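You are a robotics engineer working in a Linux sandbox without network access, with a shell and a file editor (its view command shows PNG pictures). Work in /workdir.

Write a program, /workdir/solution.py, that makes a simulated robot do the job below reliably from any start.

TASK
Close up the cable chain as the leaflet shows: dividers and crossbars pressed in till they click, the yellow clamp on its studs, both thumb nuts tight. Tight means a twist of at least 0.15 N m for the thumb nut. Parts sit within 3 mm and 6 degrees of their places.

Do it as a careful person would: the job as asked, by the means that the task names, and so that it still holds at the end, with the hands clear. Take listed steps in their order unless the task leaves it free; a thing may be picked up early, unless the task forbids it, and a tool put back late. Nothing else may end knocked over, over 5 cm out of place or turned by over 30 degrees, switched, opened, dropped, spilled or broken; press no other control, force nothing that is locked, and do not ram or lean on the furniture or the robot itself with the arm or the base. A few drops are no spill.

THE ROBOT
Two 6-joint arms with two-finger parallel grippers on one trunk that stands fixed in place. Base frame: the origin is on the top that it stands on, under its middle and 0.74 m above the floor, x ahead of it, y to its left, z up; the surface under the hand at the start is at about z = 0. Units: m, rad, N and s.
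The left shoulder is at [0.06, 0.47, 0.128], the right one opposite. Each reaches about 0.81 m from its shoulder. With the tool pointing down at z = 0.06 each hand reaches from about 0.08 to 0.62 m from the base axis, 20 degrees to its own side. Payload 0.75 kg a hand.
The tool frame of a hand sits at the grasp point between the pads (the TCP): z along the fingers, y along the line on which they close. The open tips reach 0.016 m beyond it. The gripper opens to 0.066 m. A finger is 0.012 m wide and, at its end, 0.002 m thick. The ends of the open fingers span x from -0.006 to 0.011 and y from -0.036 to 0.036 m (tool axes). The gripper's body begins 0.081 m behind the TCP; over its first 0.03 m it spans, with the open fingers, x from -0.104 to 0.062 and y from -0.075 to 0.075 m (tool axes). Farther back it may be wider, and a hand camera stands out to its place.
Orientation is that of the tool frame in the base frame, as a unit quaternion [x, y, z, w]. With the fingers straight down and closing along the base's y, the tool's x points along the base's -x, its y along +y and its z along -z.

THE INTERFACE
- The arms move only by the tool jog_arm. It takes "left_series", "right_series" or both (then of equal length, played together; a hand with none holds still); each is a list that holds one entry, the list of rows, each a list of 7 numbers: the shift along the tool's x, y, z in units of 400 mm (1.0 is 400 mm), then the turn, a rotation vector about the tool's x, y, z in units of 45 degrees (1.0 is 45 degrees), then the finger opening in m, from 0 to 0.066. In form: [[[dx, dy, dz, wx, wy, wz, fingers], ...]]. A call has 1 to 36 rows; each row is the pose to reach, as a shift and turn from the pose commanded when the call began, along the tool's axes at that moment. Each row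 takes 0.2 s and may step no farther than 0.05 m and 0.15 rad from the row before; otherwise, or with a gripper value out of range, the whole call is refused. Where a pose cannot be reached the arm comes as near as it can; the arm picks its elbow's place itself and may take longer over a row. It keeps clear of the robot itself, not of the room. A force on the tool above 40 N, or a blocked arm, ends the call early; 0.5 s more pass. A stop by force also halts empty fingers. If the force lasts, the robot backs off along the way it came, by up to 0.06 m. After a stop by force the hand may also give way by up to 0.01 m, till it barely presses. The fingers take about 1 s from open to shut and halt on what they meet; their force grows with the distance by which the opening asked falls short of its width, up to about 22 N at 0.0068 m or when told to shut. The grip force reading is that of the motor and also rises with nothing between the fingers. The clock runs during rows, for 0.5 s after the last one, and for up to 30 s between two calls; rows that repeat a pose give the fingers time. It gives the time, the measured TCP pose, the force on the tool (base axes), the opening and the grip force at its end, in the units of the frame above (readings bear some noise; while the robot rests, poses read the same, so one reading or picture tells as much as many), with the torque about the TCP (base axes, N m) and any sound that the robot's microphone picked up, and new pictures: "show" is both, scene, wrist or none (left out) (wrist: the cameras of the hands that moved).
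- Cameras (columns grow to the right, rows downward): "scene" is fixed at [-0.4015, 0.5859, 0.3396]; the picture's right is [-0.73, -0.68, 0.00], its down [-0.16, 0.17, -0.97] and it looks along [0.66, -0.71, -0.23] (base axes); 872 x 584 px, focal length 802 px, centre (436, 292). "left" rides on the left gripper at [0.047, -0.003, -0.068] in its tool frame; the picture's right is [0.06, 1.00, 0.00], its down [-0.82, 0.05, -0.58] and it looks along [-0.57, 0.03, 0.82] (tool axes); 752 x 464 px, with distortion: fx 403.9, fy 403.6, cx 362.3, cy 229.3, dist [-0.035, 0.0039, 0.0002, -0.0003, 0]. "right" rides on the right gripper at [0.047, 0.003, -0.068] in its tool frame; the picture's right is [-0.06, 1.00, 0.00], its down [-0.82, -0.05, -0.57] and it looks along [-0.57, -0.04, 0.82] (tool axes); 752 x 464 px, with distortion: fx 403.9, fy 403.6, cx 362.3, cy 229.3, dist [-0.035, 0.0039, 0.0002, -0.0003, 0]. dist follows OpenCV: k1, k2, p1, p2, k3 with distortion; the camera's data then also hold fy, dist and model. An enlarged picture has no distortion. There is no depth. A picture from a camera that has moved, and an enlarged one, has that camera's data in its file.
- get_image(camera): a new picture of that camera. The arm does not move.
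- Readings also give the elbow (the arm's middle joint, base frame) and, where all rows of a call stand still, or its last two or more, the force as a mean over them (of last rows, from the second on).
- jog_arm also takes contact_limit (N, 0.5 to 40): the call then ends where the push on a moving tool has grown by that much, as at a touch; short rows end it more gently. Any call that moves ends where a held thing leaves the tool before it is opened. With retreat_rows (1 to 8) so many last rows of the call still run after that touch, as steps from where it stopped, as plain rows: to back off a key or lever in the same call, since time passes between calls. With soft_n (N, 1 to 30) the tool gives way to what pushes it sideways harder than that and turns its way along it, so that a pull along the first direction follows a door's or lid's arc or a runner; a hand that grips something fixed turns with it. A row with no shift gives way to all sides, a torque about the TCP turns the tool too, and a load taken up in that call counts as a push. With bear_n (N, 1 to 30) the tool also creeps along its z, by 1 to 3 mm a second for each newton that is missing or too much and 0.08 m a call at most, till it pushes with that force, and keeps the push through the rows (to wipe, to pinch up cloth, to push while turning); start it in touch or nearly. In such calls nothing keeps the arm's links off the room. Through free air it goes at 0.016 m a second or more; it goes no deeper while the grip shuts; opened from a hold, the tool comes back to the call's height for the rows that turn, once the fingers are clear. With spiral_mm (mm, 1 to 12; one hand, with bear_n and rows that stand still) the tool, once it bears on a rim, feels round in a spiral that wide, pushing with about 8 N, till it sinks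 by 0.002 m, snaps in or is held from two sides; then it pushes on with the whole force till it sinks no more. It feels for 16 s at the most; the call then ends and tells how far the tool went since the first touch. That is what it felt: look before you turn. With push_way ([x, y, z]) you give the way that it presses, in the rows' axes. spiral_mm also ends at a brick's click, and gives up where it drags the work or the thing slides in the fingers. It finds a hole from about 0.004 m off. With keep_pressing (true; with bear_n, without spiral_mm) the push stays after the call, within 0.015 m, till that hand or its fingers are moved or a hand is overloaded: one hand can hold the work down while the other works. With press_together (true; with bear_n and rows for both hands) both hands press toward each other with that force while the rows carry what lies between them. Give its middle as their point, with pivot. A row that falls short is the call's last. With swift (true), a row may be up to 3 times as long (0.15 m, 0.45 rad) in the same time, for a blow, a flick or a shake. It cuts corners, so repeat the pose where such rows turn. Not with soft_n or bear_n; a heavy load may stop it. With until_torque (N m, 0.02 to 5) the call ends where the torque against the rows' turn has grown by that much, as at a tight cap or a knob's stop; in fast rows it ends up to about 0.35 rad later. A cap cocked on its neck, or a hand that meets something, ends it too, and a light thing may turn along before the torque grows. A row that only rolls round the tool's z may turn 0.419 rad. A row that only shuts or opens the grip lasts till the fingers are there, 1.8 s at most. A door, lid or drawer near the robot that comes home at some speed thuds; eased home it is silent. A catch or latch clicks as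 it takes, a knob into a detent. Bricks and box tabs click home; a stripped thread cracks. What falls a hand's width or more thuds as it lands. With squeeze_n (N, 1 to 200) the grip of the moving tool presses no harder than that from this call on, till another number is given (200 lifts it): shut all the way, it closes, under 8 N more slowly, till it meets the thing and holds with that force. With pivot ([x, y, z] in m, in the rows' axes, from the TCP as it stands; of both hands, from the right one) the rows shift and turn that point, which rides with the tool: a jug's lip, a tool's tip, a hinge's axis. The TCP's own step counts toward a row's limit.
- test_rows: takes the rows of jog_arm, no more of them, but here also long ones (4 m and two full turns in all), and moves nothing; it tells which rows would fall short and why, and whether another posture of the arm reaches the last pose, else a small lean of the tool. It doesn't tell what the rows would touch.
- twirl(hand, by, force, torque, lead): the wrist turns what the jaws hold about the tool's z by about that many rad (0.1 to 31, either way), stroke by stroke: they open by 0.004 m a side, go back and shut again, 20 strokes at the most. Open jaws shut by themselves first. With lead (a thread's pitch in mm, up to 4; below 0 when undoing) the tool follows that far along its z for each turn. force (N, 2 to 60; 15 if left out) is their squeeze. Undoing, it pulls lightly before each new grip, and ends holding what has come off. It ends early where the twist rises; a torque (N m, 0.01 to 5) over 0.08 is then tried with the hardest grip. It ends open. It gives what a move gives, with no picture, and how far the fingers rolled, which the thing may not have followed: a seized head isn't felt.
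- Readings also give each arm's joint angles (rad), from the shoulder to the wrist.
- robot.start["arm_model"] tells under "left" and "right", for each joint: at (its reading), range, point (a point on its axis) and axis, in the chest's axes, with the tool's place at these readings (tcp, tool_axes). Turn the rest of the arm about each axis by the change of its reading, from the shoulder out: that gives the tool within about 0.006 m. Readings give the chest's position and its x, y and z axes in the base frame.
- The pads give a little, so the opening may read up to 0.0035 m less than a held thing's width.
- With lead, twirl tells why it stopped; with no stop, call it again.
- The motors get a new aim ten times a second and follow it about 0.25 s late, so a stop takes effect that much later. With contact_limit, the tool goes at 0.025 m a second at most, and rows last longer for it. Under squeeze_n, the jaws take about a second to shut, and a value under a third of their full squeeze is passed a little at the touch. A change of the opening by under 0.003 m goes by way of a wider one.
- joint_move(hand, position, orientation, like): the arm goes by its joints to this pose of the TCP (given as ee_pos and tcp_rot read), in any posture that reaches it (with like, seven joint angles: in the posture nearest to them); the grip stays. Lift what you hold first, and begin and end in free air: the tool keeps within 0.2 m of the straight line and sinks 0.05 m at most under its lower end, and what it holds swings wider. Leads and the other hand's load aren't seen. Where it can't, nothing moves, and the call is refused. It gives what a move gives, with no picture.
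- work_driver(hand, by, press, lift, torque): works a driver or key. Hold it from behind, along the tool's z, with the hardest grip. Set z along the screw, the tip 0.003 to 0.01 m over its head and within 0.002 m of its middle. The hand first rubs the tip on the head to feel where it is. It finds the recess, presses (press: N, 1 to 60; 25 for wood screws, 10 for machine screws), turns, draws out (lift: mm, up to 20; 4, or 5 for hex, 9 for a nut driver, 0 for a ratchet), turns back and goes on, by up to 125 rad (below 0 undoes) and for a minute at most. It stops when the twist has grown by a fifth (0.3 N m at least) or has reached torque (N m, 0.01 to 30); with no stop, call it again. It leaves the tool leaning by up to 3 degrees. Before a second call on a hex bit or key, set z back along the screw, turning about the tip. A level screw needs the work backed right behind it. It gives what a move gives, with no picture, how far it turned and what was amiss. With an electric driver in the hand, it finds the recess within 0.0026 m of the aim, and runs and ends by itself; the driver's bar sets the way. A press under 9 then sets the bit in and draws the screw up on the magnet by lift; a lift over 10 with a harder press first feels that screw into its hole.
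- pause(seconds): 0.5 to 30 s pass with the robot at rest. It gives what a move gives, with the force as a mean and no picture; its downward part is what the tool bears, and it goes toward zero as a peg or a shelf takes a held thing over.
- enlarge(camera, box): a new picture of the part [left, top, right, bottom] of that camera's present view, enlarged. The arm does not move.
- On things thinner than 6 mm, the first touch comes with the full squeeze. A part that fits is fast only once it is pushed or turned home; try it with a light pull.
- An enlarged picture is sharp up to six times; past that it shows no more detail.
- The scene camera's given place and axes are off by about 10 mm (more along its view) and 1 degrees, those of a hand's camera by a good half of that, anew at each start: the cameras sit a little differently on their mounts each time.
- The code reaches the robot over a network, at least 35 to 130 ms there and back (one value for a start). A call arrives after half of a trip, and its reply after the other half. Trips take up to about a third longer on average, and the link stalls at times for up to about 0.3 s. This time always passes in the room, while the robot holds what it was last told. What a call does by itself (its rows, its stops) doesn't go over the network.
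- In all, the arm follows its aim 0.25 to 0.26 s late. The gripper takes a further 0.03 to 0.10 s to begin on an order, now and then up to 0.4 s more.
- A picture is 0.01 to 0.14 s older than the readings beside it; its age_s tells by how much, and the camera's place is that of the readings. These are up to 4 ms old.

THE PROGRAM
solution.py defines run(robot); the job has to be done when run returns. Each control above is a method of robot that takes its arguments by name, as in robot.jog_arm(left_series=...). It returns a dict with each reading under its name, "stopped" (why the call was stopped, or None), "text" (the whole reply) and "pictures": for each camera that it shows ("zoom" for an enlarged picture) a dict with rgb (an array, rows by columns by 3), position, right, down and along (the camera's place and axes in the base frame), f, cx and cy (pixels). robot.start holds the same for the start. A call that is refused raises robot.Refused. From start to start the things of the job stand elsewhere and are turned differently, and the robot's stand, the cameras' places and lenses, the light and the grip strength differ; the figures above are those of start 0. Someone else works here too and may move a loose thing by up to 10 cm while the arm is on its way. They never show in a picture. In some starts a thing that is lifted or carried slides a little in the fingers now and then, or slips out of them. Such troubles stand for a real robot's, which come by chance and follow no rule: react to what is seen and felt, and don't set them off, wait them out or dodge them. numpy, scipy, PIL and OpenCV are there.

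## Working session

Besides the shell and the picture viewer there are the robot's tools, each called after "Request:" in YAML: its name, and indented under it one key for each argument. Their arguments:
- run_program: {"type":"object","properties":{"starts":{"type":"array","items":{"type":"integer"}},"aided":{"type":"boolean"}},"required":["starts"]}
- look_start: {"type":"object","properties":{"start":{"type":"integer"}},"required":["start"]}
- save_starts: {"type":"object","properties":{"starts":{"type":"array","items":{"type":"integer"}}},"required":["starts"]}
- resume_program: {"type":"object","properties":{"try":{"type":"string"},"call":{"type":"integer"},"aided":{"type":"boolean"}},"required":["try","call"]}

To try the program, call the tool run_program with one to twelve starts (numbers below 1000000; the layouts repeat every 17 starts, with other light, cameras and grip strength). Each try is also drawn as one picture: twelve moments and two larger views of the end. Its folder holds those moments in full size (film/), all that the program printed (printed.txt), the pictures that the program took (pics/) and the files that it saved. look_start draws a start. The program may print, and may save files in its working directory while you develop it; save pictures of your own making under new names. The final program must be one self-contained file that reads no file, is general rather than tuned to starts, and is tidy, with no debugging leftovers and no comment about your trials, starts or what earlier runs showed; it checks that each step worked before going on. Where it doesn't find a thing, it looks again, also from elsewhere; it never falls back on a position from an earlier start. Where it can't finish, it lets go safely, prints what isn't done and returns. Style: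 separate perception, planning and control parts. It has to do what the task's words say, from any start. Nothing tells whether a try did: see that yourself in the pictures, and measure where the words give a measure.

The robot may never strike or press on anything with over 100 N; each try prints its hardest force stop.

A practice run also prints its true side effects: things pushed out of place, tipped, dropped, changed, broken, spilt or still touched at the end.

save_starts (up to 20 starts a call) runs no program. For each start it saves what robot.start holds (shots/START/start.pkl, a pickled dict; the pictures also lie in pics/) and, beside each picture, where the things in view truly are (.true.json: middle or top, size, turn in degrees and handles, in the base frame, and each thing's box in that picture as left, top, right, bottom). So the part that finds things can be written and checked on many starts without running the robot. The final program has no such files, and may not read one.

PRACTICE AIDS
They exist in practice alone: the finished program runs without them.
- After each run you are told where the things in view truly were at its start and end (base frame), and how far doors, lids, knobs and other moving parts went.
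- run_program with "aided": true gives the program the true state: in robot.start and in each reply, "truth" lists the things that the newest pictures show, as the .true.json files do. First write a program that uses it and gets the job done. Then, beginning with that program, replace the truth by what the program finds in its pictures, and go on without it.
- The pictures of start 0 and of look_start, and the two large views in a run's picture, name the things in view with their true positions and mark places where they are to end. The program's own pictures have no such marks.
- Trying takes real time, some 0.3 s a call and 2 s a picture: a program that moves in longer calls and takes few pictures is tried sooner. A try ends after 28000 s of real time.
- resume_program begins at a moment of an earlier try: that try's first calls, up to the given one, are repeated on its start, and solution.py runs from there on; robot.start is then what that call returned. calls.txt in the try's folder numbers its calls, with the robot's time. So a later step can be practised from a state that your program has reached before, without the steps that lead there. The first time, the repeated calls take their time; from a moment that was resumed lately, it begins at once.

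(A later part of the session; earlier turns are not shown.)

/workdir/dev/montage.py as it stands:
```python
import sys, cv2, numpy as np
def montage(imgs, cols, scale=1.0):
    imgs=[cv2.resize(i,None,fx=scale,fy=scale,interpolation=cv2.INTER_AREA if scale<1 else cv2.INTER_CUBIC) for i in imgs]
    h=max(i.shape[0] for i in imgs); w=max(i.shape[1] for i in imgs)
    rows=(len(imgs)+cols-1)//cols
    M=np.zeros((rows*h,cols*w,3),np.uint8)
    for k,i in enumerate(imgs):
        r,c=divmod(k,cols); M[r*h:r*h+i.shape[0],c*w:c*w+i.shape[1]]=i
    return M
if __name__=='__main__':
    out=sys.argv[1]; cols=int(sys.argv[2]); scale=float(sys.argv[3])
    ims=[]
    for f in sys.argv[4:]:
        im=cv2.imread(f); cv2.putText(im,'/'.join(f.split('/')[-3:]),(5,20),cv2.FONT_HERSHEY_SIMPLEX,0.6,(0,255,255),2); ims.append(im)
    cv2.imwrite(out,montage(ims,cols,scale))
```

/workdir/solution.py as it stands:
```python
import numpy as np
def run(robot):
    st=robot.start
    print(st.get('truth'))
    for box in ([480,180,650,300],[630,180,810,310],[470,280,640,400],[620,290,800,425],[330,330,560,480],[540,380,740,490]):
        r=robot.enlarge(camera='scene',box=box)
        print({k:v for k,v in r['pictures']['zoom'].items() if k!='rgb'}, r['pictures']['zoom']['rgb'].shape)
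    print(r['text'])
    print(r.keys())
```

View /workdir/pics/m1.png

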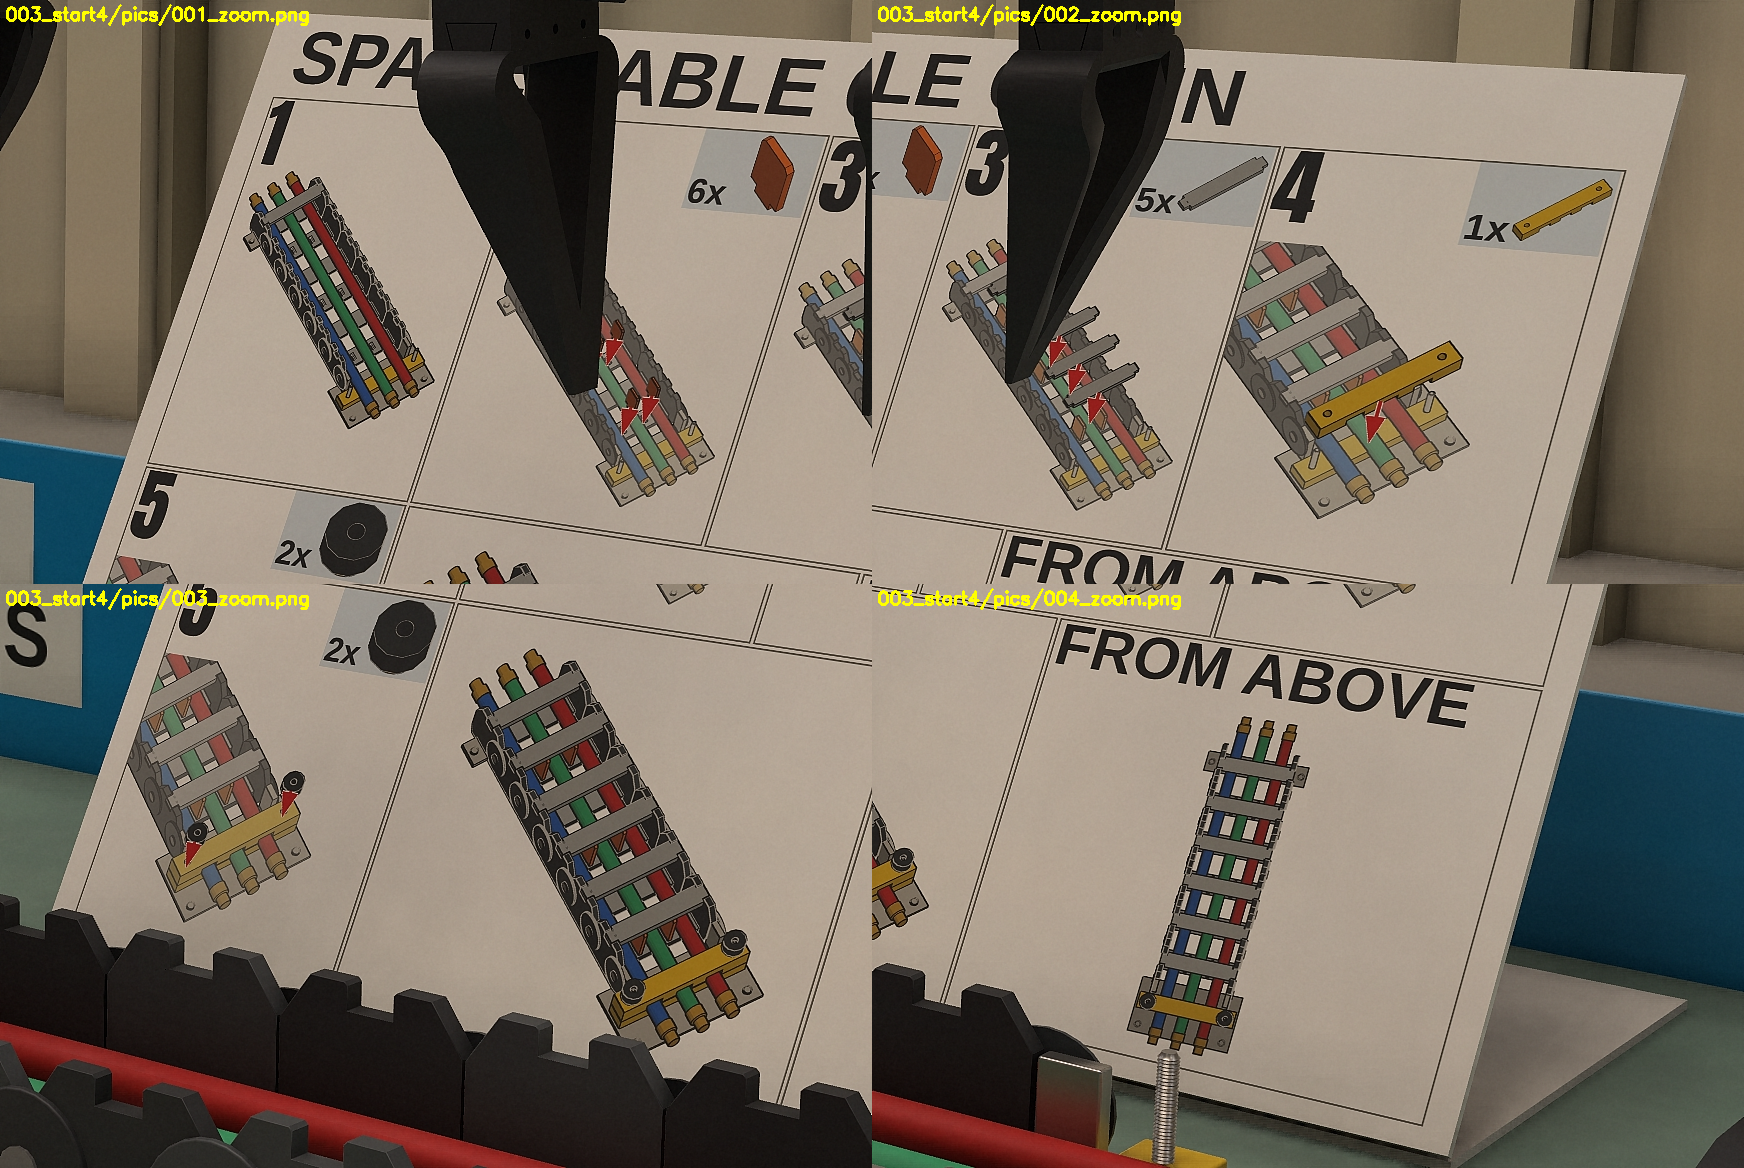

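View /workdir/pics/m2.png

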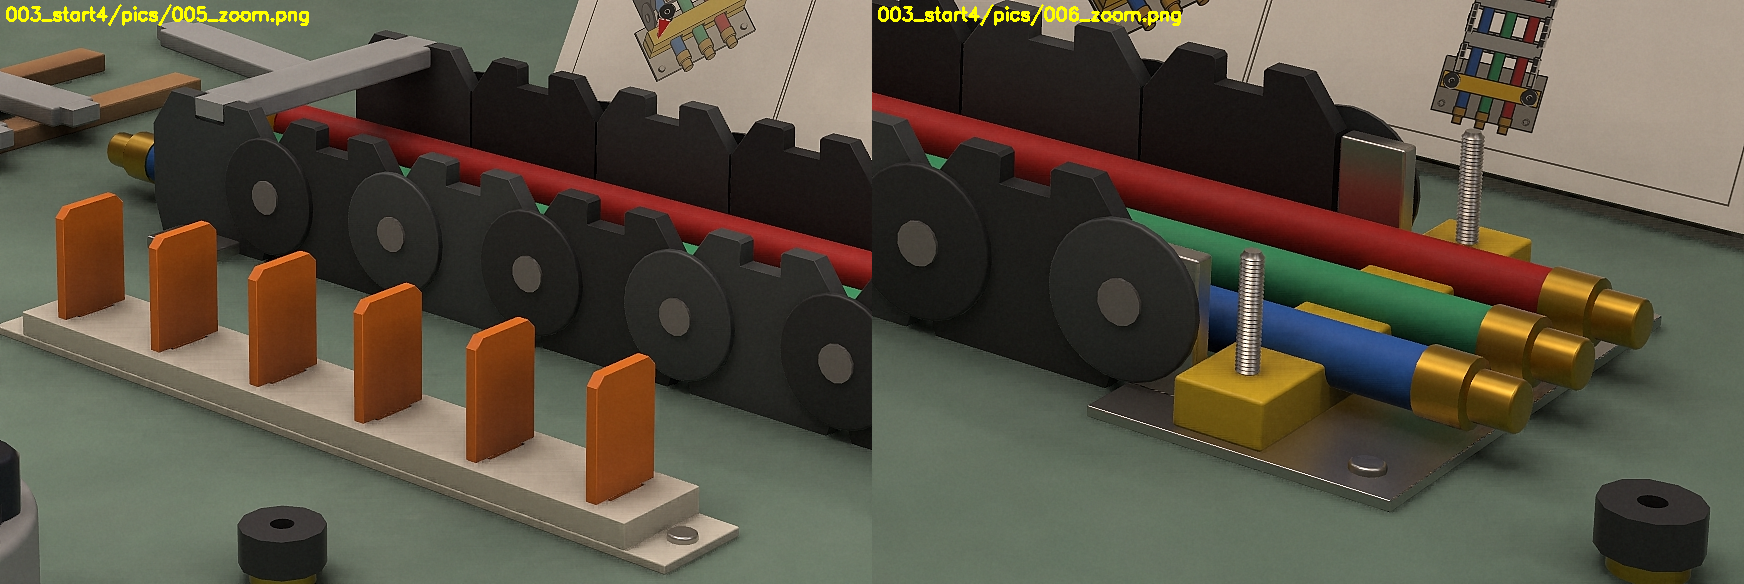

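```bash
cd /workdir; df -h . | tail -1; cat > dev/base.py <<'EOF'
import numpy as np, pickle
from scipy.spatial.transform import Rotation as Rot
np.set_printoptions(precision=4, suppress=True, linewidth=200)
def down(yaw=0.0, pitch=0.0):
    R0=np.diag([-1.,1.,-1.])
    return Rot.from_euler('z',yaw,degrees=True).as_matrix()@R0@Rot.from_euler('y',pitch,degrees=True).as_matrix()
class Bot:
    def __init__(s,robot):
        s.r=robot; s.last=robot.start; s.gap={'left':0.066,'right':0.066}; s.log=[]; s.n=0
    def call(s,name,**kw):
        r=getattr(s.r,name)(**kw); s.n+=1
        if 'left_ee_pos' in r or 'right_ee_pos' in r: s.last={**s.last,**r}
        s.log.append((s.n,name,kw,{k:v for k,v in r.items() if k!='pictures'}))
        return r
    def save(s): pickle.dump(s.log,open('log.pkl','wb'))
    def pose(s,h): return np.array(s.last[h+'_ee_pos']),Rot.from_quat(s.last[h+'_tcp_rot']).as_matrix()
    def rel(s,h,dp,rv=(0,0,0),gap=None,step=0.03,hold=0,**kw):
        if gap is not None: s.gap[h]=gap
        dp=np.array(dp,float); rv=np.array(rv,float)
        n=int(max(1,np.ceil(np.linalg.norm(dp)/step),np.ceil(np.linalg.norm(rv)/0.14)))
        rows=[list(dp*k/n/0.4)+list(rv*k/n/(np.pi/4))+[s.gap[h]] for k in list(range(1,n+1))+[n]*hold]
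        return s.call('jog_arm',**{h+'_series':[[[float(x) for x in r] for r in rows]]},**kw)
    def to(s,h,p,R,**kw):
        p0,R0=s.pose(h)
        return s.rel(h,R0.T@(np.array(p)-p0),Rot.from_matrix(R0.T@R).as_rotvec(),**kw)
    def err(s,h,p,R):
        p0,R0=s.pose(h); return (p0-np.array(p))*1000, np.degrees(Rot.from_matrix(R0@R.T).as_rotvec())
EOF
cat dev/base.py > solution.py; cat >> solution.py <<'EOF'
def run(robot):
    b=Bot(robot)
    b.to('right',[0.3,-0.42,0.25],down(0))
    def view(h,p,R):
        r=b.to(h,p,R); e=b.err(h,p,R)
        r=b.to(h,p,R,show='wrist'); print(b.n,h,p,e,b.err(h,p,R),r['stopped'],r[h+'_wrist_force'],r[h+'_joint angles'])
        return r
    r=view('left',[0.30,0.11,0.2],down(0))
    print(r['text'])
    view('left',[0.30,0.11,0.1],down(0))
    view('left',[0.35,0.13,0.09],down(90))
    view('left',[0.35,0.05,0.09],down(90))
    view('left',[0.35,0.08,0.09],down(-90))
    view('left',[0.35,0.0,0.09],down(-90))
    view('left',[0.19,0.09,0.08],down(0))
    view('left',[0.3,0.35,0.08],down(0))
    view('left',[0.3,0.35,0.25],down(0))
    view('right',[0.30,-0.2,0.2],down(0))
    view('right',[0.30,-0.2,0.1],down(0))
    view('right',[0.35,-0.22,0.09],down(90))
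    view('right',[0.29,-0.293,0.05],down(0))
    view('right',[0.35,-0.22,0.15],down(0))
    view('right',[0.40,-0.06,0.12],down(0))
    b.save()
EOF
```

```text
/dev/vda        252G  1.5G   80G   2% /
```

Request:
run_program:
  starts: [4]
  aided: true

```text
start 4: the program ran to its end; ended at 44 s after 31 calls; force stops 0; side effects: none; picture: runs/004_start4/film.png
truly, at the start (base frame, m): hose clamp middle [0.427, -0.059, 0.009], turned 0.0 degrees; hose divider middle [0.205, 0.135, 0.026], turned 0.0 degrees; hose divider middle [0.205, 0.091, 0.026], turned 0.0 degrees; hose divider middle [0.205, 0.047, 0.026], turned 0.0 degrees; hose divider middle [0.205, 0.003, 0.026], turned 0.0 degrees; hose divider middle [0.205, -0.041, 0.026], turned 0.0 degrees; hose divider middle [0.205, -0.085, 0.026], turned 0.0 degrees; crossbar middle [0.126, 0.343, 0.004], turned 11.0 degrees; crossbar middle [0.259, 0.356, 0.012], turned 0.0 degrees; crossbar middle [0.306, 0.356, 0.012], turned -2.0 degrees; crossbar middle [0.352, 0.358, 0.012], turned -1.0 degrees; crossbar middle [0.476, 0.34, 0.004], turned -10.0 degrees; thumb nut middle [0.292, -0.293, 0.008], turned -153.0 degrees; thumb nut middle [0.118, -0.039, 0.008], turned -16.0 degrees; cable chain leaflet middle [0.591, -0.024, 0.133], turned -90.0 degrees
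truly, at the end (base frame, m): hose clamp middle [0.427, -0.059, 0.009], turned 0.0 degrees; hose divider middle [0.205, 0.135, 0.026], turned 0.0 degrees; hose divider middle [0.205, 0.091, 0.026], turned 0.0 degrees; hose divider middle [0.205, 0.047, 0.026], turned 0.0 degrees; hose divider middle [0.205, 0.003, 0.026], turned 0.0 degrees; hose divider middle [0.205, -0.041, 0.026], turned 0.0 degrees; hose divider middle [0.205, -0.085, 0.026], turned 0.0 degrees; crossbar middle [0.126, 0.343, 0.004], turned 11.0 degrees; crossbar middle [0.259, 0.356, 0.012], turned 0.0 degrees; crossbar middle [0.306, 0.356, 0.012], turned -2.0 degrees; crossbar middle [0.352, 0.358, 0.012], turned -1.0 degrees; crossbar middle [0.476, 0.34, 0.004], turned -10.0 degrees; thumb nut middle [0.292, -0.293, 0.008], turned -153.0 degrees; thumb nut middle [0.118, -0.039, 0.008], turned -16.0 degrees; cable chain leaflet middle [0.591, -0.024, 0.133], turned -90.0 degrees
6]
11 left [0.35, 0.08, 0.09] (array([  0.5, -26.7,  -5.2]), array([  -0.3295,    0.7687, -149.9003])) (array([  1.5, -25.8,  -6. ]), array([  -0.4388,    0.6583, -149.6445])) None [4.7, -5.8, 2.6] [0.958, 0.588, 0.0, 1.185, 0.003, 1.379, 3.056]
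13 left [0.35, 0.0, 0.09] (array([ 1.7, 54.3, -6.3]), array([  -0.6575,    0.6575, -149.5869])) (array([ 2.8, 55.3, -6.2]), array([  -0.8758,    0.6569, -149.3302])) None [3.6, -6.4, 1.8] [0.953, 0.588, 0.0, 1.187, 0.009, 1.375, 3.056]
15 left [0.19, 0.09, 0.08] (array([ 2. , -1.1, -6.5]), array([0.6875, 0.3438, 1.2604])) (array([-0.6, -0.3,  0.6]), array([-0.1146,  0.    ,  0.    ])) None [4.1, -9.6, -1.4] [1.243, 0.239, 0.0, 1.763, 0.002, 1.14, 1.241]
17 left [0.3, 0.35, 0.08] (array([ 1.7, -3.6,  0.9]), array([-1.2604,  0.8021, -0.9167])) (array([0.5, 1.7, 0.7]), array([-0.3438,  0.    ,  0.2292])) None [7.6, -2.3, -1.0] [0.454, -0.162, 0.0, 2.271, 0.005, 1.033, 0.454]
19 left [0.3, 0.35, 0.25] (array([-2.3, -0.3, -6. ]), array([0.2292, 0.1146, 0.2292])) (array([-1.8, -0.6,  4. ]), array([ 0.    , -0.2292, -0.1146])) None [-1.7, -0.4, -3.8] [0.469, -0.304, 0.0, 1.803, -0.002, 1.641, 0.466]
21 right [0.3, -0.2, 0.2] (array([-2.4, -5. ,  0.8]), array([-0.4584, -0.4584,  0.    ])) (array([0.4, 0.8, 0.1]), array([-0.2292, -0.3438,  0.    ])) None [-6.2, -7.6, -4.8] [0.85, 0.012, 0.0, 1.649, -0.007, 1.478, 0.85]
23 right [0.3, -0.2, 0.1] (array([2.4, 4.9, 6.8]), array([ 0.4584, -0.4584, -0.1146])) (array([ 0. ,  0.9, -0.6]), array([0.3438, 0.4584, 0.4584])) None [0.3, 2.3, 4.5] [0.841, 0.096, 0.0, 1.894, 0.009, 1.154, 0.829]
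25 right [0.35, -0.22, 0.09] (array([-4.7, -4.1, -4.8]), array([-0.7294,  0.4052, -0.1621])) (array([ 1.1,  0.7, -0.6]), array([ 0.2431, -0.081 ,  0.1621])) None [-7.9, -5.8, -1.5] [0.71, 0.175, 0.0, 1.824, 0.002, 1.141, -0.862]
27 right [0.29, -0.293, 0.05] (array([ 2.4,  1.8, -3.8]), array([-0.4584,  0.5729, -0.2292])) (array([ 0.7,  0. , -0.3]), array([-0.1146,  0.1146, -0.1146])) None [6.7, 5.9, -0.8] [0.654, -0.026, 0.0, 2.241, 0.0, 0.93, 0.656]
29 right [0.35, -0.22, 0.15] (array([-4. , -3.5,  4.5]), array([ 0.6875, -0.6875,  0.2292])) (array([0.4, 0.3, 1. ]), array([ 0.2292, -0.1146, -0.1146])) None [-8.0, -6.6, -2.9] [0.71, 0.105, 0.0, 1.698, 0.002, 1.335, 0.712]
31 right [0.4, -0.06, 0.12] (array([ 0.3, -0.5, -1.5]), array([-0.1146,  0.2292, -0.1146])) (array([ 1.2,  1. , -0.6]), array([-0.1146,  0.1146, -0.1146])) None [-10.6, -13.1, -4.4] [0.878, 0.679, 0.0, 0.908, 0.002, 1.559, 0.88]
```

```bash
cd /workdir; head -30 runs/004_start4/printed.txt | cut -c1-300; ls runs/004_start4/ runs/004_start4/pics | tr '\n' ' '; python3 dev/montage.py pics/m1.png 2 1.0 runs/004_start4/pics/0{03,05,07,09,15,17,19,21}*.png; python3 dev/montage.py pics/m2.png 2 1.0 runs/004_start4/pics/0{23,25,27,31}*.png
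```

```text
3 left [0.3, 0.11, 0.2] (array([ 2.5, -0.7, -8.4]), array([1.1459, 0.5729, 0.1146])) (array([-1.3, -0.3, -1.8]), array([0.3438, 0.1146, 0.1146])) None [5.4, -7.9, 1.0] [0.986, 0.255, 0.0, 1.333, -0.002, 1.559, 0.986]
time_s: 4.1
left_ee_pos: [0.2987, 0.1097, 0.1982]
left_tcp_rot: [-0.001, 1.0, 0.003, -0.001]
left_wrist_force: [5.4, -7.9, 1.0]
left_moment: [-0.03, 0.06, -0.03]
left_finger_gap: 0.0661
left_finger_force: 0.1
left_joint angles: [0.986, 0.255, 0.0, 1.333, -0.002, 1.559, 0.986]
left_elbow: [0.1329, 0.3589, 0.403]
right_ee_pos: [0.3026, -0.4185, 0.2468]
right_tcp_rot: [0.0, 1.0, 0.003, -0.004]
right_wrist_force: [7.0, 2.5, 3.7]
right_moment: [0.01, -0.22, -0.01]
right_finger_gap: 0.0661
right_finger_force: 0.1
right_joint angles: [0.202, -0.361, 0.0, 1.874, 0.007, 1.635, 0.202]
right_elbow: [0.0109, -0.48, 0.4299]
left joints allow a turn about the tool's z of: [4.014, -1.92]
chest position: [0.0001, 0.0, 0.1281]
chest axes: [[1.0, 0.0, 0.0], [0.0, 1.0, 0.0], [0.0, 0.0, 1.0]]
5 left [0.3, 0.11, 0.1] (array([-0.6, -1.3, 20.4]), array([-2.0623, -1.4894, -0.5729])) (array([-0.3, -1.1, -0.7]), array([ 0.    ,  0.1146, -0.2292])) None [-0.6, 0.0, 3.4] [0.984, 0.314, 0.0, 1.583, 0.002, 1.244, 0.979]
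7 left [0.35, 0.13, 0.09] (array([-2.4,  1.9, -4.8]), array([0.3242, 0.6483, 0.1621])) (array([ 0.7,  1. , -2.4]), array([0.    , 0.    , 0.1621])) None [-4.8, 5.7, -0.9] [0.862, 0.368, 0.0, 1.539, 0.0, 1.236, 2.435]
9 left [0.35, 0.05, 0.09] (array([2.4, 0.6, 2.3]), array([-0.081 , -0.4052,  0.3242])) (array([ 1.9, -0.8,  2.2]), array([-0.2431, -0.081 ,  0.1621])) None [-2.2, 1.8, 1.0] [0.963, 0.588, 0.0, 1.159, 0.0, 1.389, 2.536]
11 left [0.35, 0.08, 0.09] (array([  0.5, -26.7,  -5.2]), array([  -0.3295,    0.7687, -149.9003])) (array([  1.5, -25.8,  -6. ]), array([  -0.4388,    0.6583, -149.6445])) None [4.7, -5.8, 2.6] [0.958, 0.588, 0.0, 1.185, 0.003, 1.379, 3.056]
13 left [0.35, 0.0, 0.09] (array([ 1.7, 54.3, -6.3]), array([  -0.6575,    0.6575, -149.5869])) (array([ 2.8, 55.3, -6.2]), array([  -0.8758,    0.6569, -149.3302])) None [3.6, -6.4, 1.8] [0.953, 0.588, 0.0, 1.187, 0.009, 1.375, 3.056]
15 left [0.19, 0.09, 0.08] (array([ 2. , -1.1, -6.5]), array([0.6875, 0.3438, 1.2604])) (array([-0.6, -0.3,  0.6]), array([-0.1146,  0.    ,  0.    ])) None [4.1, -9.6, -1.4] [1.243, 0.239, 0.0, 1.763, 0.002, 1.14, 1.241]
17 left [0.3, 0.35, 0.08] (array([ 1.7, -3.6,  0.9]), array([-1.2604,  0.8021, -0.9167])) (array([0.5, 1.7, 0.7]), array([-0.3438,  0.    ,  0.2292])) None [7.6, -2.3, -1.0] [0.454, -0.162, 0.0, 2.271, 0.005, 1.033, 0.454]
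19 left [0.3, 0.35, 0.25] (array([-2.3, -0.3, -6. ]), array([0.2292, 0.1146, 0.2292])) (array([-1.8, -0.6,  4. ]), array([ 0.    , -0.2292, -0.1146])) None [-1.7, -0.4, -3.8] [0.469, -0.304, 0.0, 1.803, -0.002, 1.641, 0.466]
21 right [0.3, -0.2, 0.2] (array([-2.4, -5. ,  0.8]), array([-0.4584, -0.4584,  0.    ])) (array([0.4, 0.8, 0.1]), array([-0.2292, -0.3438,  0.    ])) None [-6.2, -7.6, -4.8] [0.85, 0.012, 0.0, 1.649, -0.007, 1.478, 0.85]
runs/004_start4/: calls.txt film film.png log.pkl pics printed.txt solution.py  runs/004_start4/pics: 000_left.json 000_left.png 000_right.json 000_right.png 000_scene.json 000_scene.png 003_left.json 003_left.png 006_left.json 006_left.png 008_left.json 008_left.png 011_left.json 011_left.png 013_left.json 013_left.png 015_left.json 015_left.png 018_left.json 018_left.png 020_left.json 020_left.png 023_left.json 023_left.png 025_right.json 025_right.png 028_right.json 028_right.png 030_right.json 030_right.png 033_right.json 033_right.png 035_right.json 035_right.png 038_right.json 038_right.png [ WARN:0@0.028] global loadsave.cpp:275 findDecoder imread_('runs/004_start4/pics/005*.png'): can't open/read file: check file path/integrity
[ WARN:0@0.029] global loadsave.cpp:275 findDecoder imread_('runs/004_start4/pics/007*.png'): can't open/read file: check file path/integrity
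[ WARN:0@0.029] global loadsave.cpp:275 findDecoder imread_('runs/004_start4/pics/009*.png'): can't open/read file: check file path/integrity
[ WARN:0@0.042] global loadsave.cpp:275 findDecoder imread_('runs/004_start4/pics/017*.png'): can't open/read file: check file path/integrity
[ WARN:0@0.042] global loadsave.cpp:275 findDecoder imread_('runs/004_start4/pics/019*.png'): can't open/read file: check file path/integrity
[ WARN:0@0.042] global loadsave.cpp:275 findDecoder imread_('runs/004_start4/pics/021*.png'): can't open/read file: check file path/integrity
Traceback (most recent call last):
  File "/workdir/dev/montage.py", line 15, in <module>
    cv2.imwrite(out,montage(ims,cols,scale))
                    ~~~~~~~^^^^^^^^^^^^^^^^
  File "/workdir/dev/montage.py", line 3, in montage
    imgs=[cv2.resize(i,None,fx=scale,fy=scale,interpolation=cv2.INTER_AREA if scale<1 else cv2.INTER_CUBIC) for i in imgs]
          ~~~~~~~~~~^^^^^^^^^^^^^^^^^^^^^^^^^^^^^^^^^^^^^^^^^^^^^^^^^^^^^^^^^^^^^^^^^^^^^^^^^^^^^^^^^^^^^^^
cv2.error: OpenCV(4.12.0) /io/opencv/modules/imgproc/src/resize.cpp:4208: error: (-215:Assertion failed) !ssize.empty() in function 'resize'

[ WARN:0@0.036] global loadsave.cpp:275 findDecoder imread_('runs/004_start4/pics/027*.png'): can't open/read file: check file path/integrity
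[ WARN:0@0.036] global loadsave.cpp:275 findDecoder imread_('runs/004_start4/pics/031*.png'): can't open/read file: check file path/integrity
Traceback (most recent call last):
  File "/workdir/dev/montage.py", line 15, in <module>
    cv2.imwrite(out,montage(ims,cols,scale))
                    ~~~~~~~^^^^^^^^^^^^^^^^
  File "/workdir/dev/montage.py", line 3, in montage
    imgs=[cv2.resize(i,None,fx=scale,fy=scale,interpolation=cv2.INTER_AREA if scale<1 else cv2.INTER_CUBIC) for i in imgs]
          ~~~~~~~~~~^^^^^^^^^^^^^^^^^^^^^^^^^^^^^^^^^^^^^^^^^^^^^^^^^^^^^^^^^^^^^^^^^^^^^^^^^^^^^^^^^^^^^^^
cv2.error: OpenCV(4.12.0) /io/opencv/modules/imgproc/src/resize.cpp:4208: error: (-215:Assertion failed) !ssize.empty() in function 'resize'
```

```bash
cd /workdir; python3 dev/montage.py pics/m1.png 2 1.0 runs/004_start4/pics/0{03,06,08,11,18,20,23,25}*.png; python3 dev/montage.py pics/m2.png 2 1.0 runs/004_start4/pics/0{28,30,33,38}*.png
```

```text
(no output)
```

View /workdir/pics/m1.png

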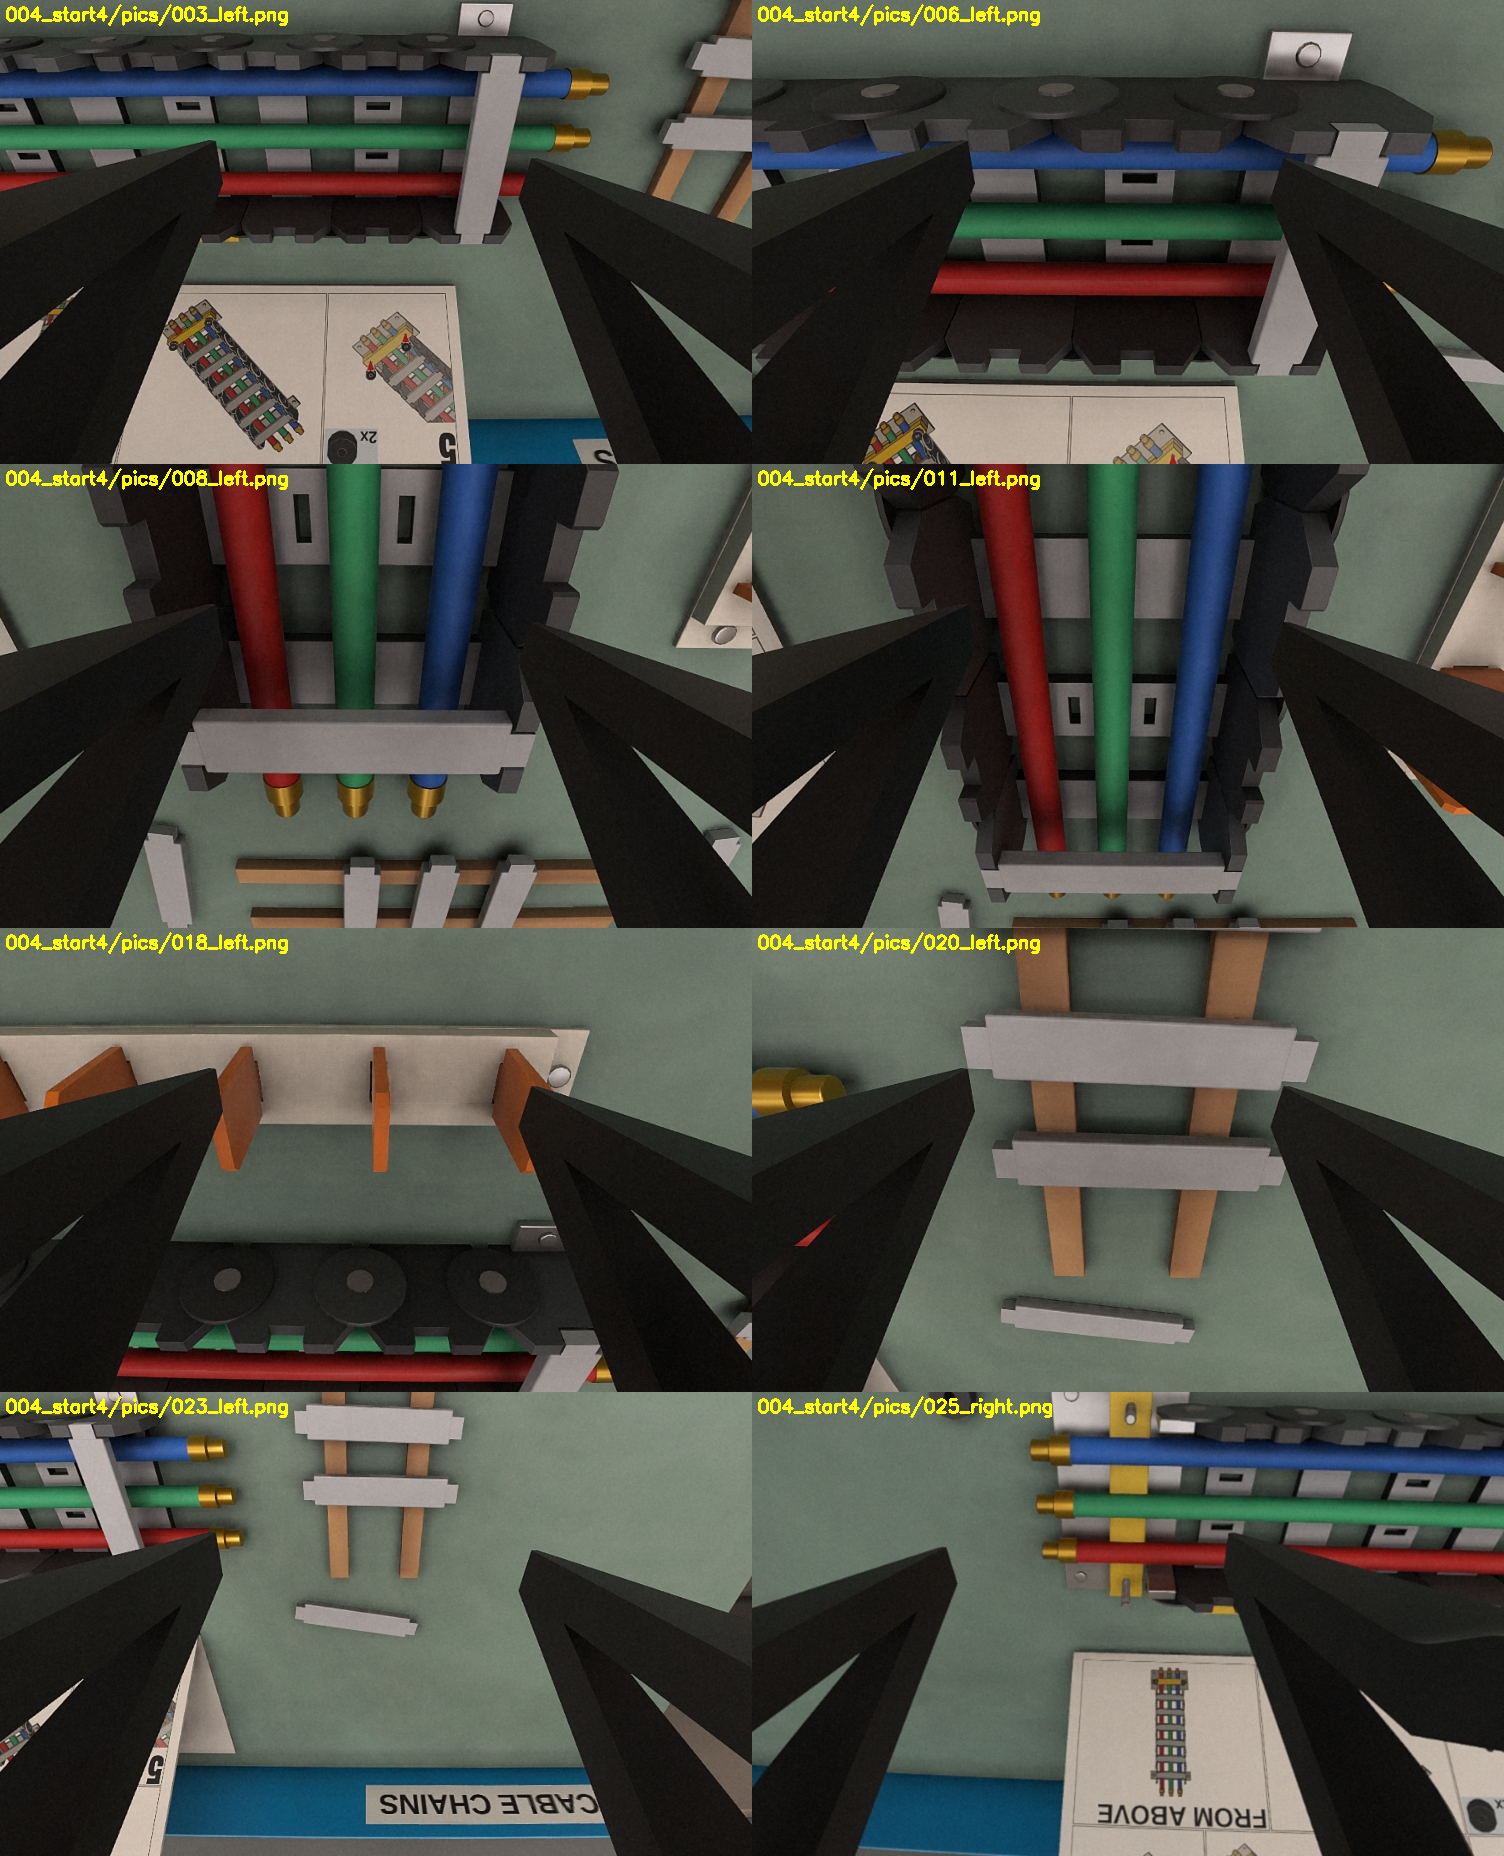

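View /workdir/pics/m2.png

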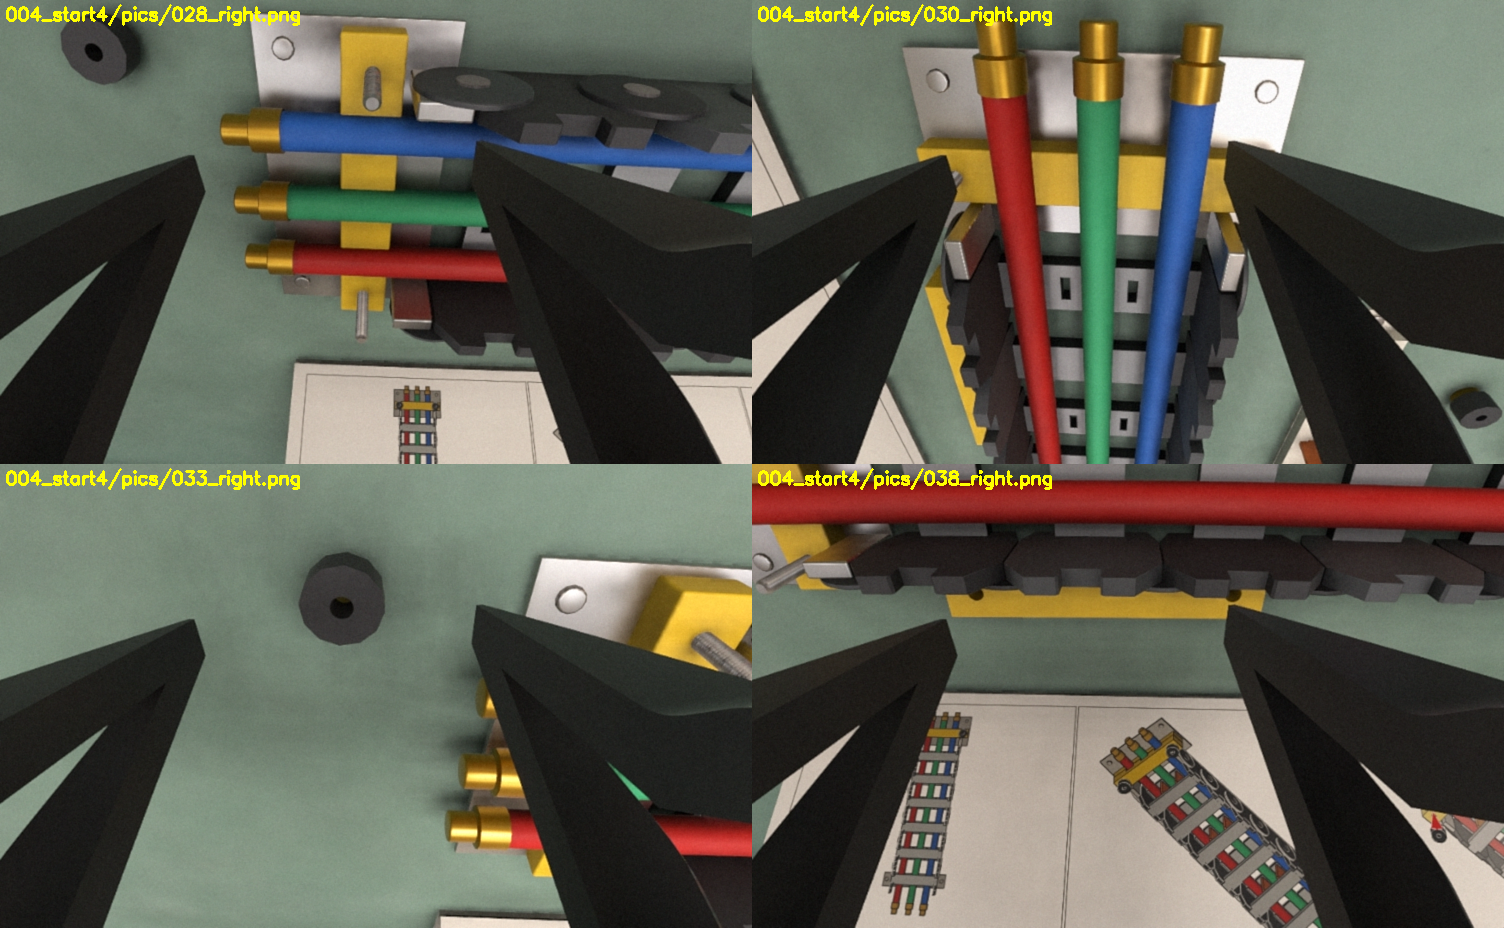

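```bash
cd /workdir; python3 - <<'EOF'
import pickle, numpy as np
from scipy.spatial.transform import Rotation as Rot
np.set_printoptions(precision=4,suppress=True,linewidth=200)
for s in range(17):
    st=pickle.load(open(f'shots/{s}/start.pkl','rb'))
    for h in ('left','right'):
        p=st['pictures'][h]; R=Rot.from_quat(st[h+'_tcp_rot']).as_matrix(); t=np.array(st[h+'_ee_pos'])
        print(s,h,R.T@(p['position']-t),R.T@p['along'],R.T@p['right'],p['f'],p['fy'],p['cx'],p['cy'],p['dist'][:2],p['rgb'].shape)
EOF
cat dev/base.py > solution.py; cat >> solution.py <<'EOF'
def run(robot):
    b=Bot(robot)
    b.to('right',[0.3,-0.42,0.25],down(0))
    def view(h,p,R,zoom=()):
        r=b.to(h,p,R); e=b.err(h,p,R)
        r=b.to(h,p,R,show='wrist'); print(b.n,h,p,e,b.err(h,p,R),r['stopped'],r[h+'_wrist_force'],r[h+'_joint angles'])
        for z in zoom: b.call('enlarge',camera=h,box=list(z))
        return r
    view('left',[0.35,0.11,0.15],down(0))
    view('left',[0.365,0.11,0.08],down(0),[(280,0,468,116)])
    view('left',[0.35,0.125,0.08],down(90),[(250,0,438,116),(490,200,600,340)])
    view('left',[0.35,0.08,0.15],down(90))
    view('left',[0.35,0.08,0.15],down(0))
    view('left',[0.35,0.08,0.10],down(-90))
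    view('left',[0.35,0.08,0.15],down(-45))
    view('left',[0.30,0.12,0.07],down(0,-30),[(250,0,500,230)])
    view('left',[0.25,0.05,0.2],down(0))
    view('left',[0.20,0.09,0.075],down(0),[(280,80,468,260)])
    view('left',[0.205,0.10,0.09],down(-80),[(220,0,520,200)])
    view('left',[0.3,0.35,0.25],down(0))
    view('right',[0.30,-0.2,0.2],down(0))
    view('right',[0.29,-0.2,0.08],down(0,-20),[(220,0,520,200)])
    view('right',[0.35,-0.25,0.09],down(90))
    view('right',[0.35,-0.2,0.12],down(45))
    view('right',[0.35,-0.18,0.12],down(-45))
    view('right',[0.35,-0.16,0.1],down(-90))
    view('right',[0.35,-0.16,0.2],down(0))
    view('right',[0.28,-0.05,0.25],down(0))
    b.save()
EOF
```

```text
0 left [ 0.0464 -0.0032 -0.0675] [-0.5745  0.0348  0.8178] [ 0.0601  0.9982 -0.0002] 403.9 403.6 362.3 229.3 [-0.035   0.0039] (464, 752, 3)
0 right [ 0.0482  0.0039 -0.067 ] [-0.5749 -0.0335  0.8175] [-0.0587  0.9983 -0.0004] 403.9 403.6 362.3 229.3 [-0.035   0.0039] (464, 752, 3)
1 left [ 0.0463 -0.0028 -0.0676] [-0.5726  0.0358  0.8191] [ 0.0607  0.9982 -0.0012] 403.9 403.6 362.3 229.3 [-0.035   0.0039] (464, 752, 3)
1 right [ 0.0481  0.0025 -0.0672] [-0.5733 -0.0335  0.8187] [-0.0602  0.9982 -0.0014] 403.9 403.6 362.3 229.3 [-0.035   0.0039] (464, 752, 3)
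2 left [ 0.0467 -0.0037 -0.0678] [-0.5747  0.036   0.8176] [ 0.0592  0.9983 -0.0024] 403.9 403.6 362.3 229.3 [-0.035   0.0039] (464, 752, 3)
2 right [ 0.0476  0.0032 -0.0675] [-0.5729 -0.0326  0.8189] [-0.0591  0.9982 -0.0015] 403.9 403.6 362.3 229.3 [-0.035   0.0039] (464, 752, 3)
3 left [ 0.0471 -0.0034 -0.0679] [-0.5734  0.0357  0.8184] [ 0.0602  0.9981 -0.0015] 403.9 403.6 362.3 229.3 [-0.035   0.0039] (464, 752, 3)
3 right [ 0.0468  0.0033 -0.0679] [-0.5728 -0.0342  0.819 ] [-0.0604  0.9981 -0.0005] 403.9 403.6 362.3 229.3 [-0.035   0.0039] (464, 752, 3)
4 left [ 0.0467 -0.0035 -0.0676] [-0.5736  0.0343  0.8184] [ 0.0589  0.9982 -0.0007] 403.9 403.6 362.3 229.3 [-0.035   0.0039] (464, 752, 3)
4 right [ 0.0479  0.0033 -0.0672] [-0.5735 -0.034   0.8185] [-0.0595  0.9982 -0.0003] 403.9 403.6 362.3 229.3 [-0.035   0.0039] (464, 752, 3)
5 left [ 0.0474 -0.0032 -0.0679] [-0.5753  0.0349  0.8172] [ 0.0604  0.9982 -0.0002] 403.9 403.6 362.3 229.3 [-0.035   0.0039] (464, 752, 3)
5 right [ 0.0473  0.0038 -0.0672] [-0.5735 -0.0354  0.8184] [-0.0595  0.9982  0.0013] 403.9 403.6 362.3 229.3 [-0.035   0.0039] (464, 752, 3)
6 left [ 0.0479 -0.003  -0.0675] [-0.5755  0.0342  0.8171] [0.0604 0.9982 0.0007] 403.9 403.6 362.3 229.3 [-0.035   0.0039] (464, 752, 3)
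6 right [ 0.0465  0.0036 -0.0674] [-0.5741 -0.0347  0.818 ] [-0.0599  0.9982  0.0005] 403.9 403.6 362.3 229.3 [-0.035   0.0039] (464, 752, 3)
7 left [ 0.0474 -0.0027 -0.0679] [-0.5751  0.0348  0.8174] [ 0.0602  0.9982 -0.0001] 403.9 403.6 362.3 229.3 [-0.035   0.0039] (464, 752, 3)
7 right [ 0.0467  0.0028 -0.0675] [-0.5767 -0.0353  0.8162] [-0.0594  0.9982  0.0012] 403.9 403.6 362.3 229.3 [-0.035   0.0039] (464, 752, 3)
8 left [ 0.0467 -0.0029 -0.0674] [-0.5739  0.0348  0.8181] [0.0622 0.9981 0.0014] 403.9 403.6 362.3 229.3 [-0.035   0.0039] (464, 752, 3)
8 right [ 0.0475  0.0025 -0.0676] [-0.5725 -0.0335  0.8191] [-0.0592  0.9983 -0.0006] 403.9 403.6 362.3 229.3 [-0.035   0.0039] (464, 752, 3)
9 left [ 0.0468 -0.0027 -0.0674] [-0.575   0.034   0.8174] [0.0617 0.9981 0.0018] 403.9 403.6 362.3 229.3 [-0.035   0.0039] (464, 752, 3)
9 right [ 0.0477  0.0023 -0.067 ] [-0.5751 -0.0353  0.8173] [-0.0585  0.9983  0.002 ] 403.9 403.6 362.3 229.3 [-0.035   0.0039] (464, 752, 3)
10 left [ 0.0473 -0.0025 -0.0677] [-0.574   0.0334  0.8182] [0.0589 0.9983 0.0006] 403.9 403.6 362.3 229.3 [-0.035   0.0039] (464, 752, 3)
10 right [ 0.0464  0.0023 -0.0673] [-0.5739 -0.0346  0.8183] [-0.0609  0.9981 -0.0005] 403.9 403.6 362.3 229.3 [-0.035   0.0039] (464, 752, 3)
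11 left [ 0.0477 -0.0031 -0.0675] [-0.574  0.037  0.818] [ 0.0612  0.9982 -0.0024] 403.9 403.6 362.3 229.3 [-0.035   0.0039] (464, 752, 3)
11 right [ 0.0462  0.0031 -0.0674] [-0.5748 -0.0327  0.8177] [-0.0592  0.9982 -0.0017] 403.9 403.6 362.3 229.3 [-0.035   0.0039] (464, 752, 3)
12 left [ 0.0474 -0.0032 -0.0678] [-0.5742  0.0348  0.8179] [ 0.059   0.9983 -0.001 ] 403.9 403.6 362.3 229.3 [-0.035   0.0039] (464, 752, 3)
12 right [ 0.046   0.0034 -0.0672] [-0.5749 -0.036   0.8175] [-0.0627  0.9981 -0.0002] 403.9 403.6 362.3 229.3 [-0.035   0.0039] (464, 752, 3)
13 left [ 0.0473 -0.0034 -0.0677] [-0.5749  0.0353  0.8175] [ 0.0599  0.9982 -0.001 ] 403.9 403.6 362.3 229.3 [-0.035   0.0039] (464, 752, 3)
13 right [ 0.0472  0.0034 -0.0673] [-0.5749 -0.0328  0.8175] [-0.06    0.9982 -0.0022] 403.9 403.6 362.3 229.3 [-0.035   0.0039] (464, 752, 3)
14 left [ 0.0478 -0.0031 -0.0676] [-0.5736  0.0348  0.8184] [ 0.0591  0.9983 -0.0012] 403.9 403.6 362.3 229.3 [-0.035   0.0039] (464, 752, 3)
14 right [ 0.0465  0.0036 -0.0672] [-0.5741 -0.0345  0.818 ] [-0.0612  0.9981 -0.001 ] 403.9 403.6 362.3 229.3 [-0.035   0.0039] (464, 752, 3)
15 left [ 0.0465 -0.0032 -0.068 ] [-0.5723  0.0336  0.8194] [ 0.0583  0.9982 -0.0002] 403.9 403.6 362.3 229.3 [-0.035   0.0039] (464, 752, 3)
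15 right [ 0.0477  0.0025 -0.0674] [-0.5739 -0.0353  0.8181] [-0.0598  0.9982  0.0012] 403.9 403.6 362.3 229.3 [-0.035   0.0039] (464, 752, 3)
16 left [ 0.0469 -0.0022 -0.0677] [-0.572   0.0343  0.8195] [0.0607 0.9981 0.0007] 403.9 403.6 362.3 229.3 [-0.035   0.0039] (464, 752, 3)
16 right [ 0.0466  0.0022 -0.0677] [-0.5715 -0.0356  0.8198] [-0.0602  0.9981  0.0013] 403.9 403.6 362.3 229.3 [-0.035   0.0039] (464, 752, 3)
```

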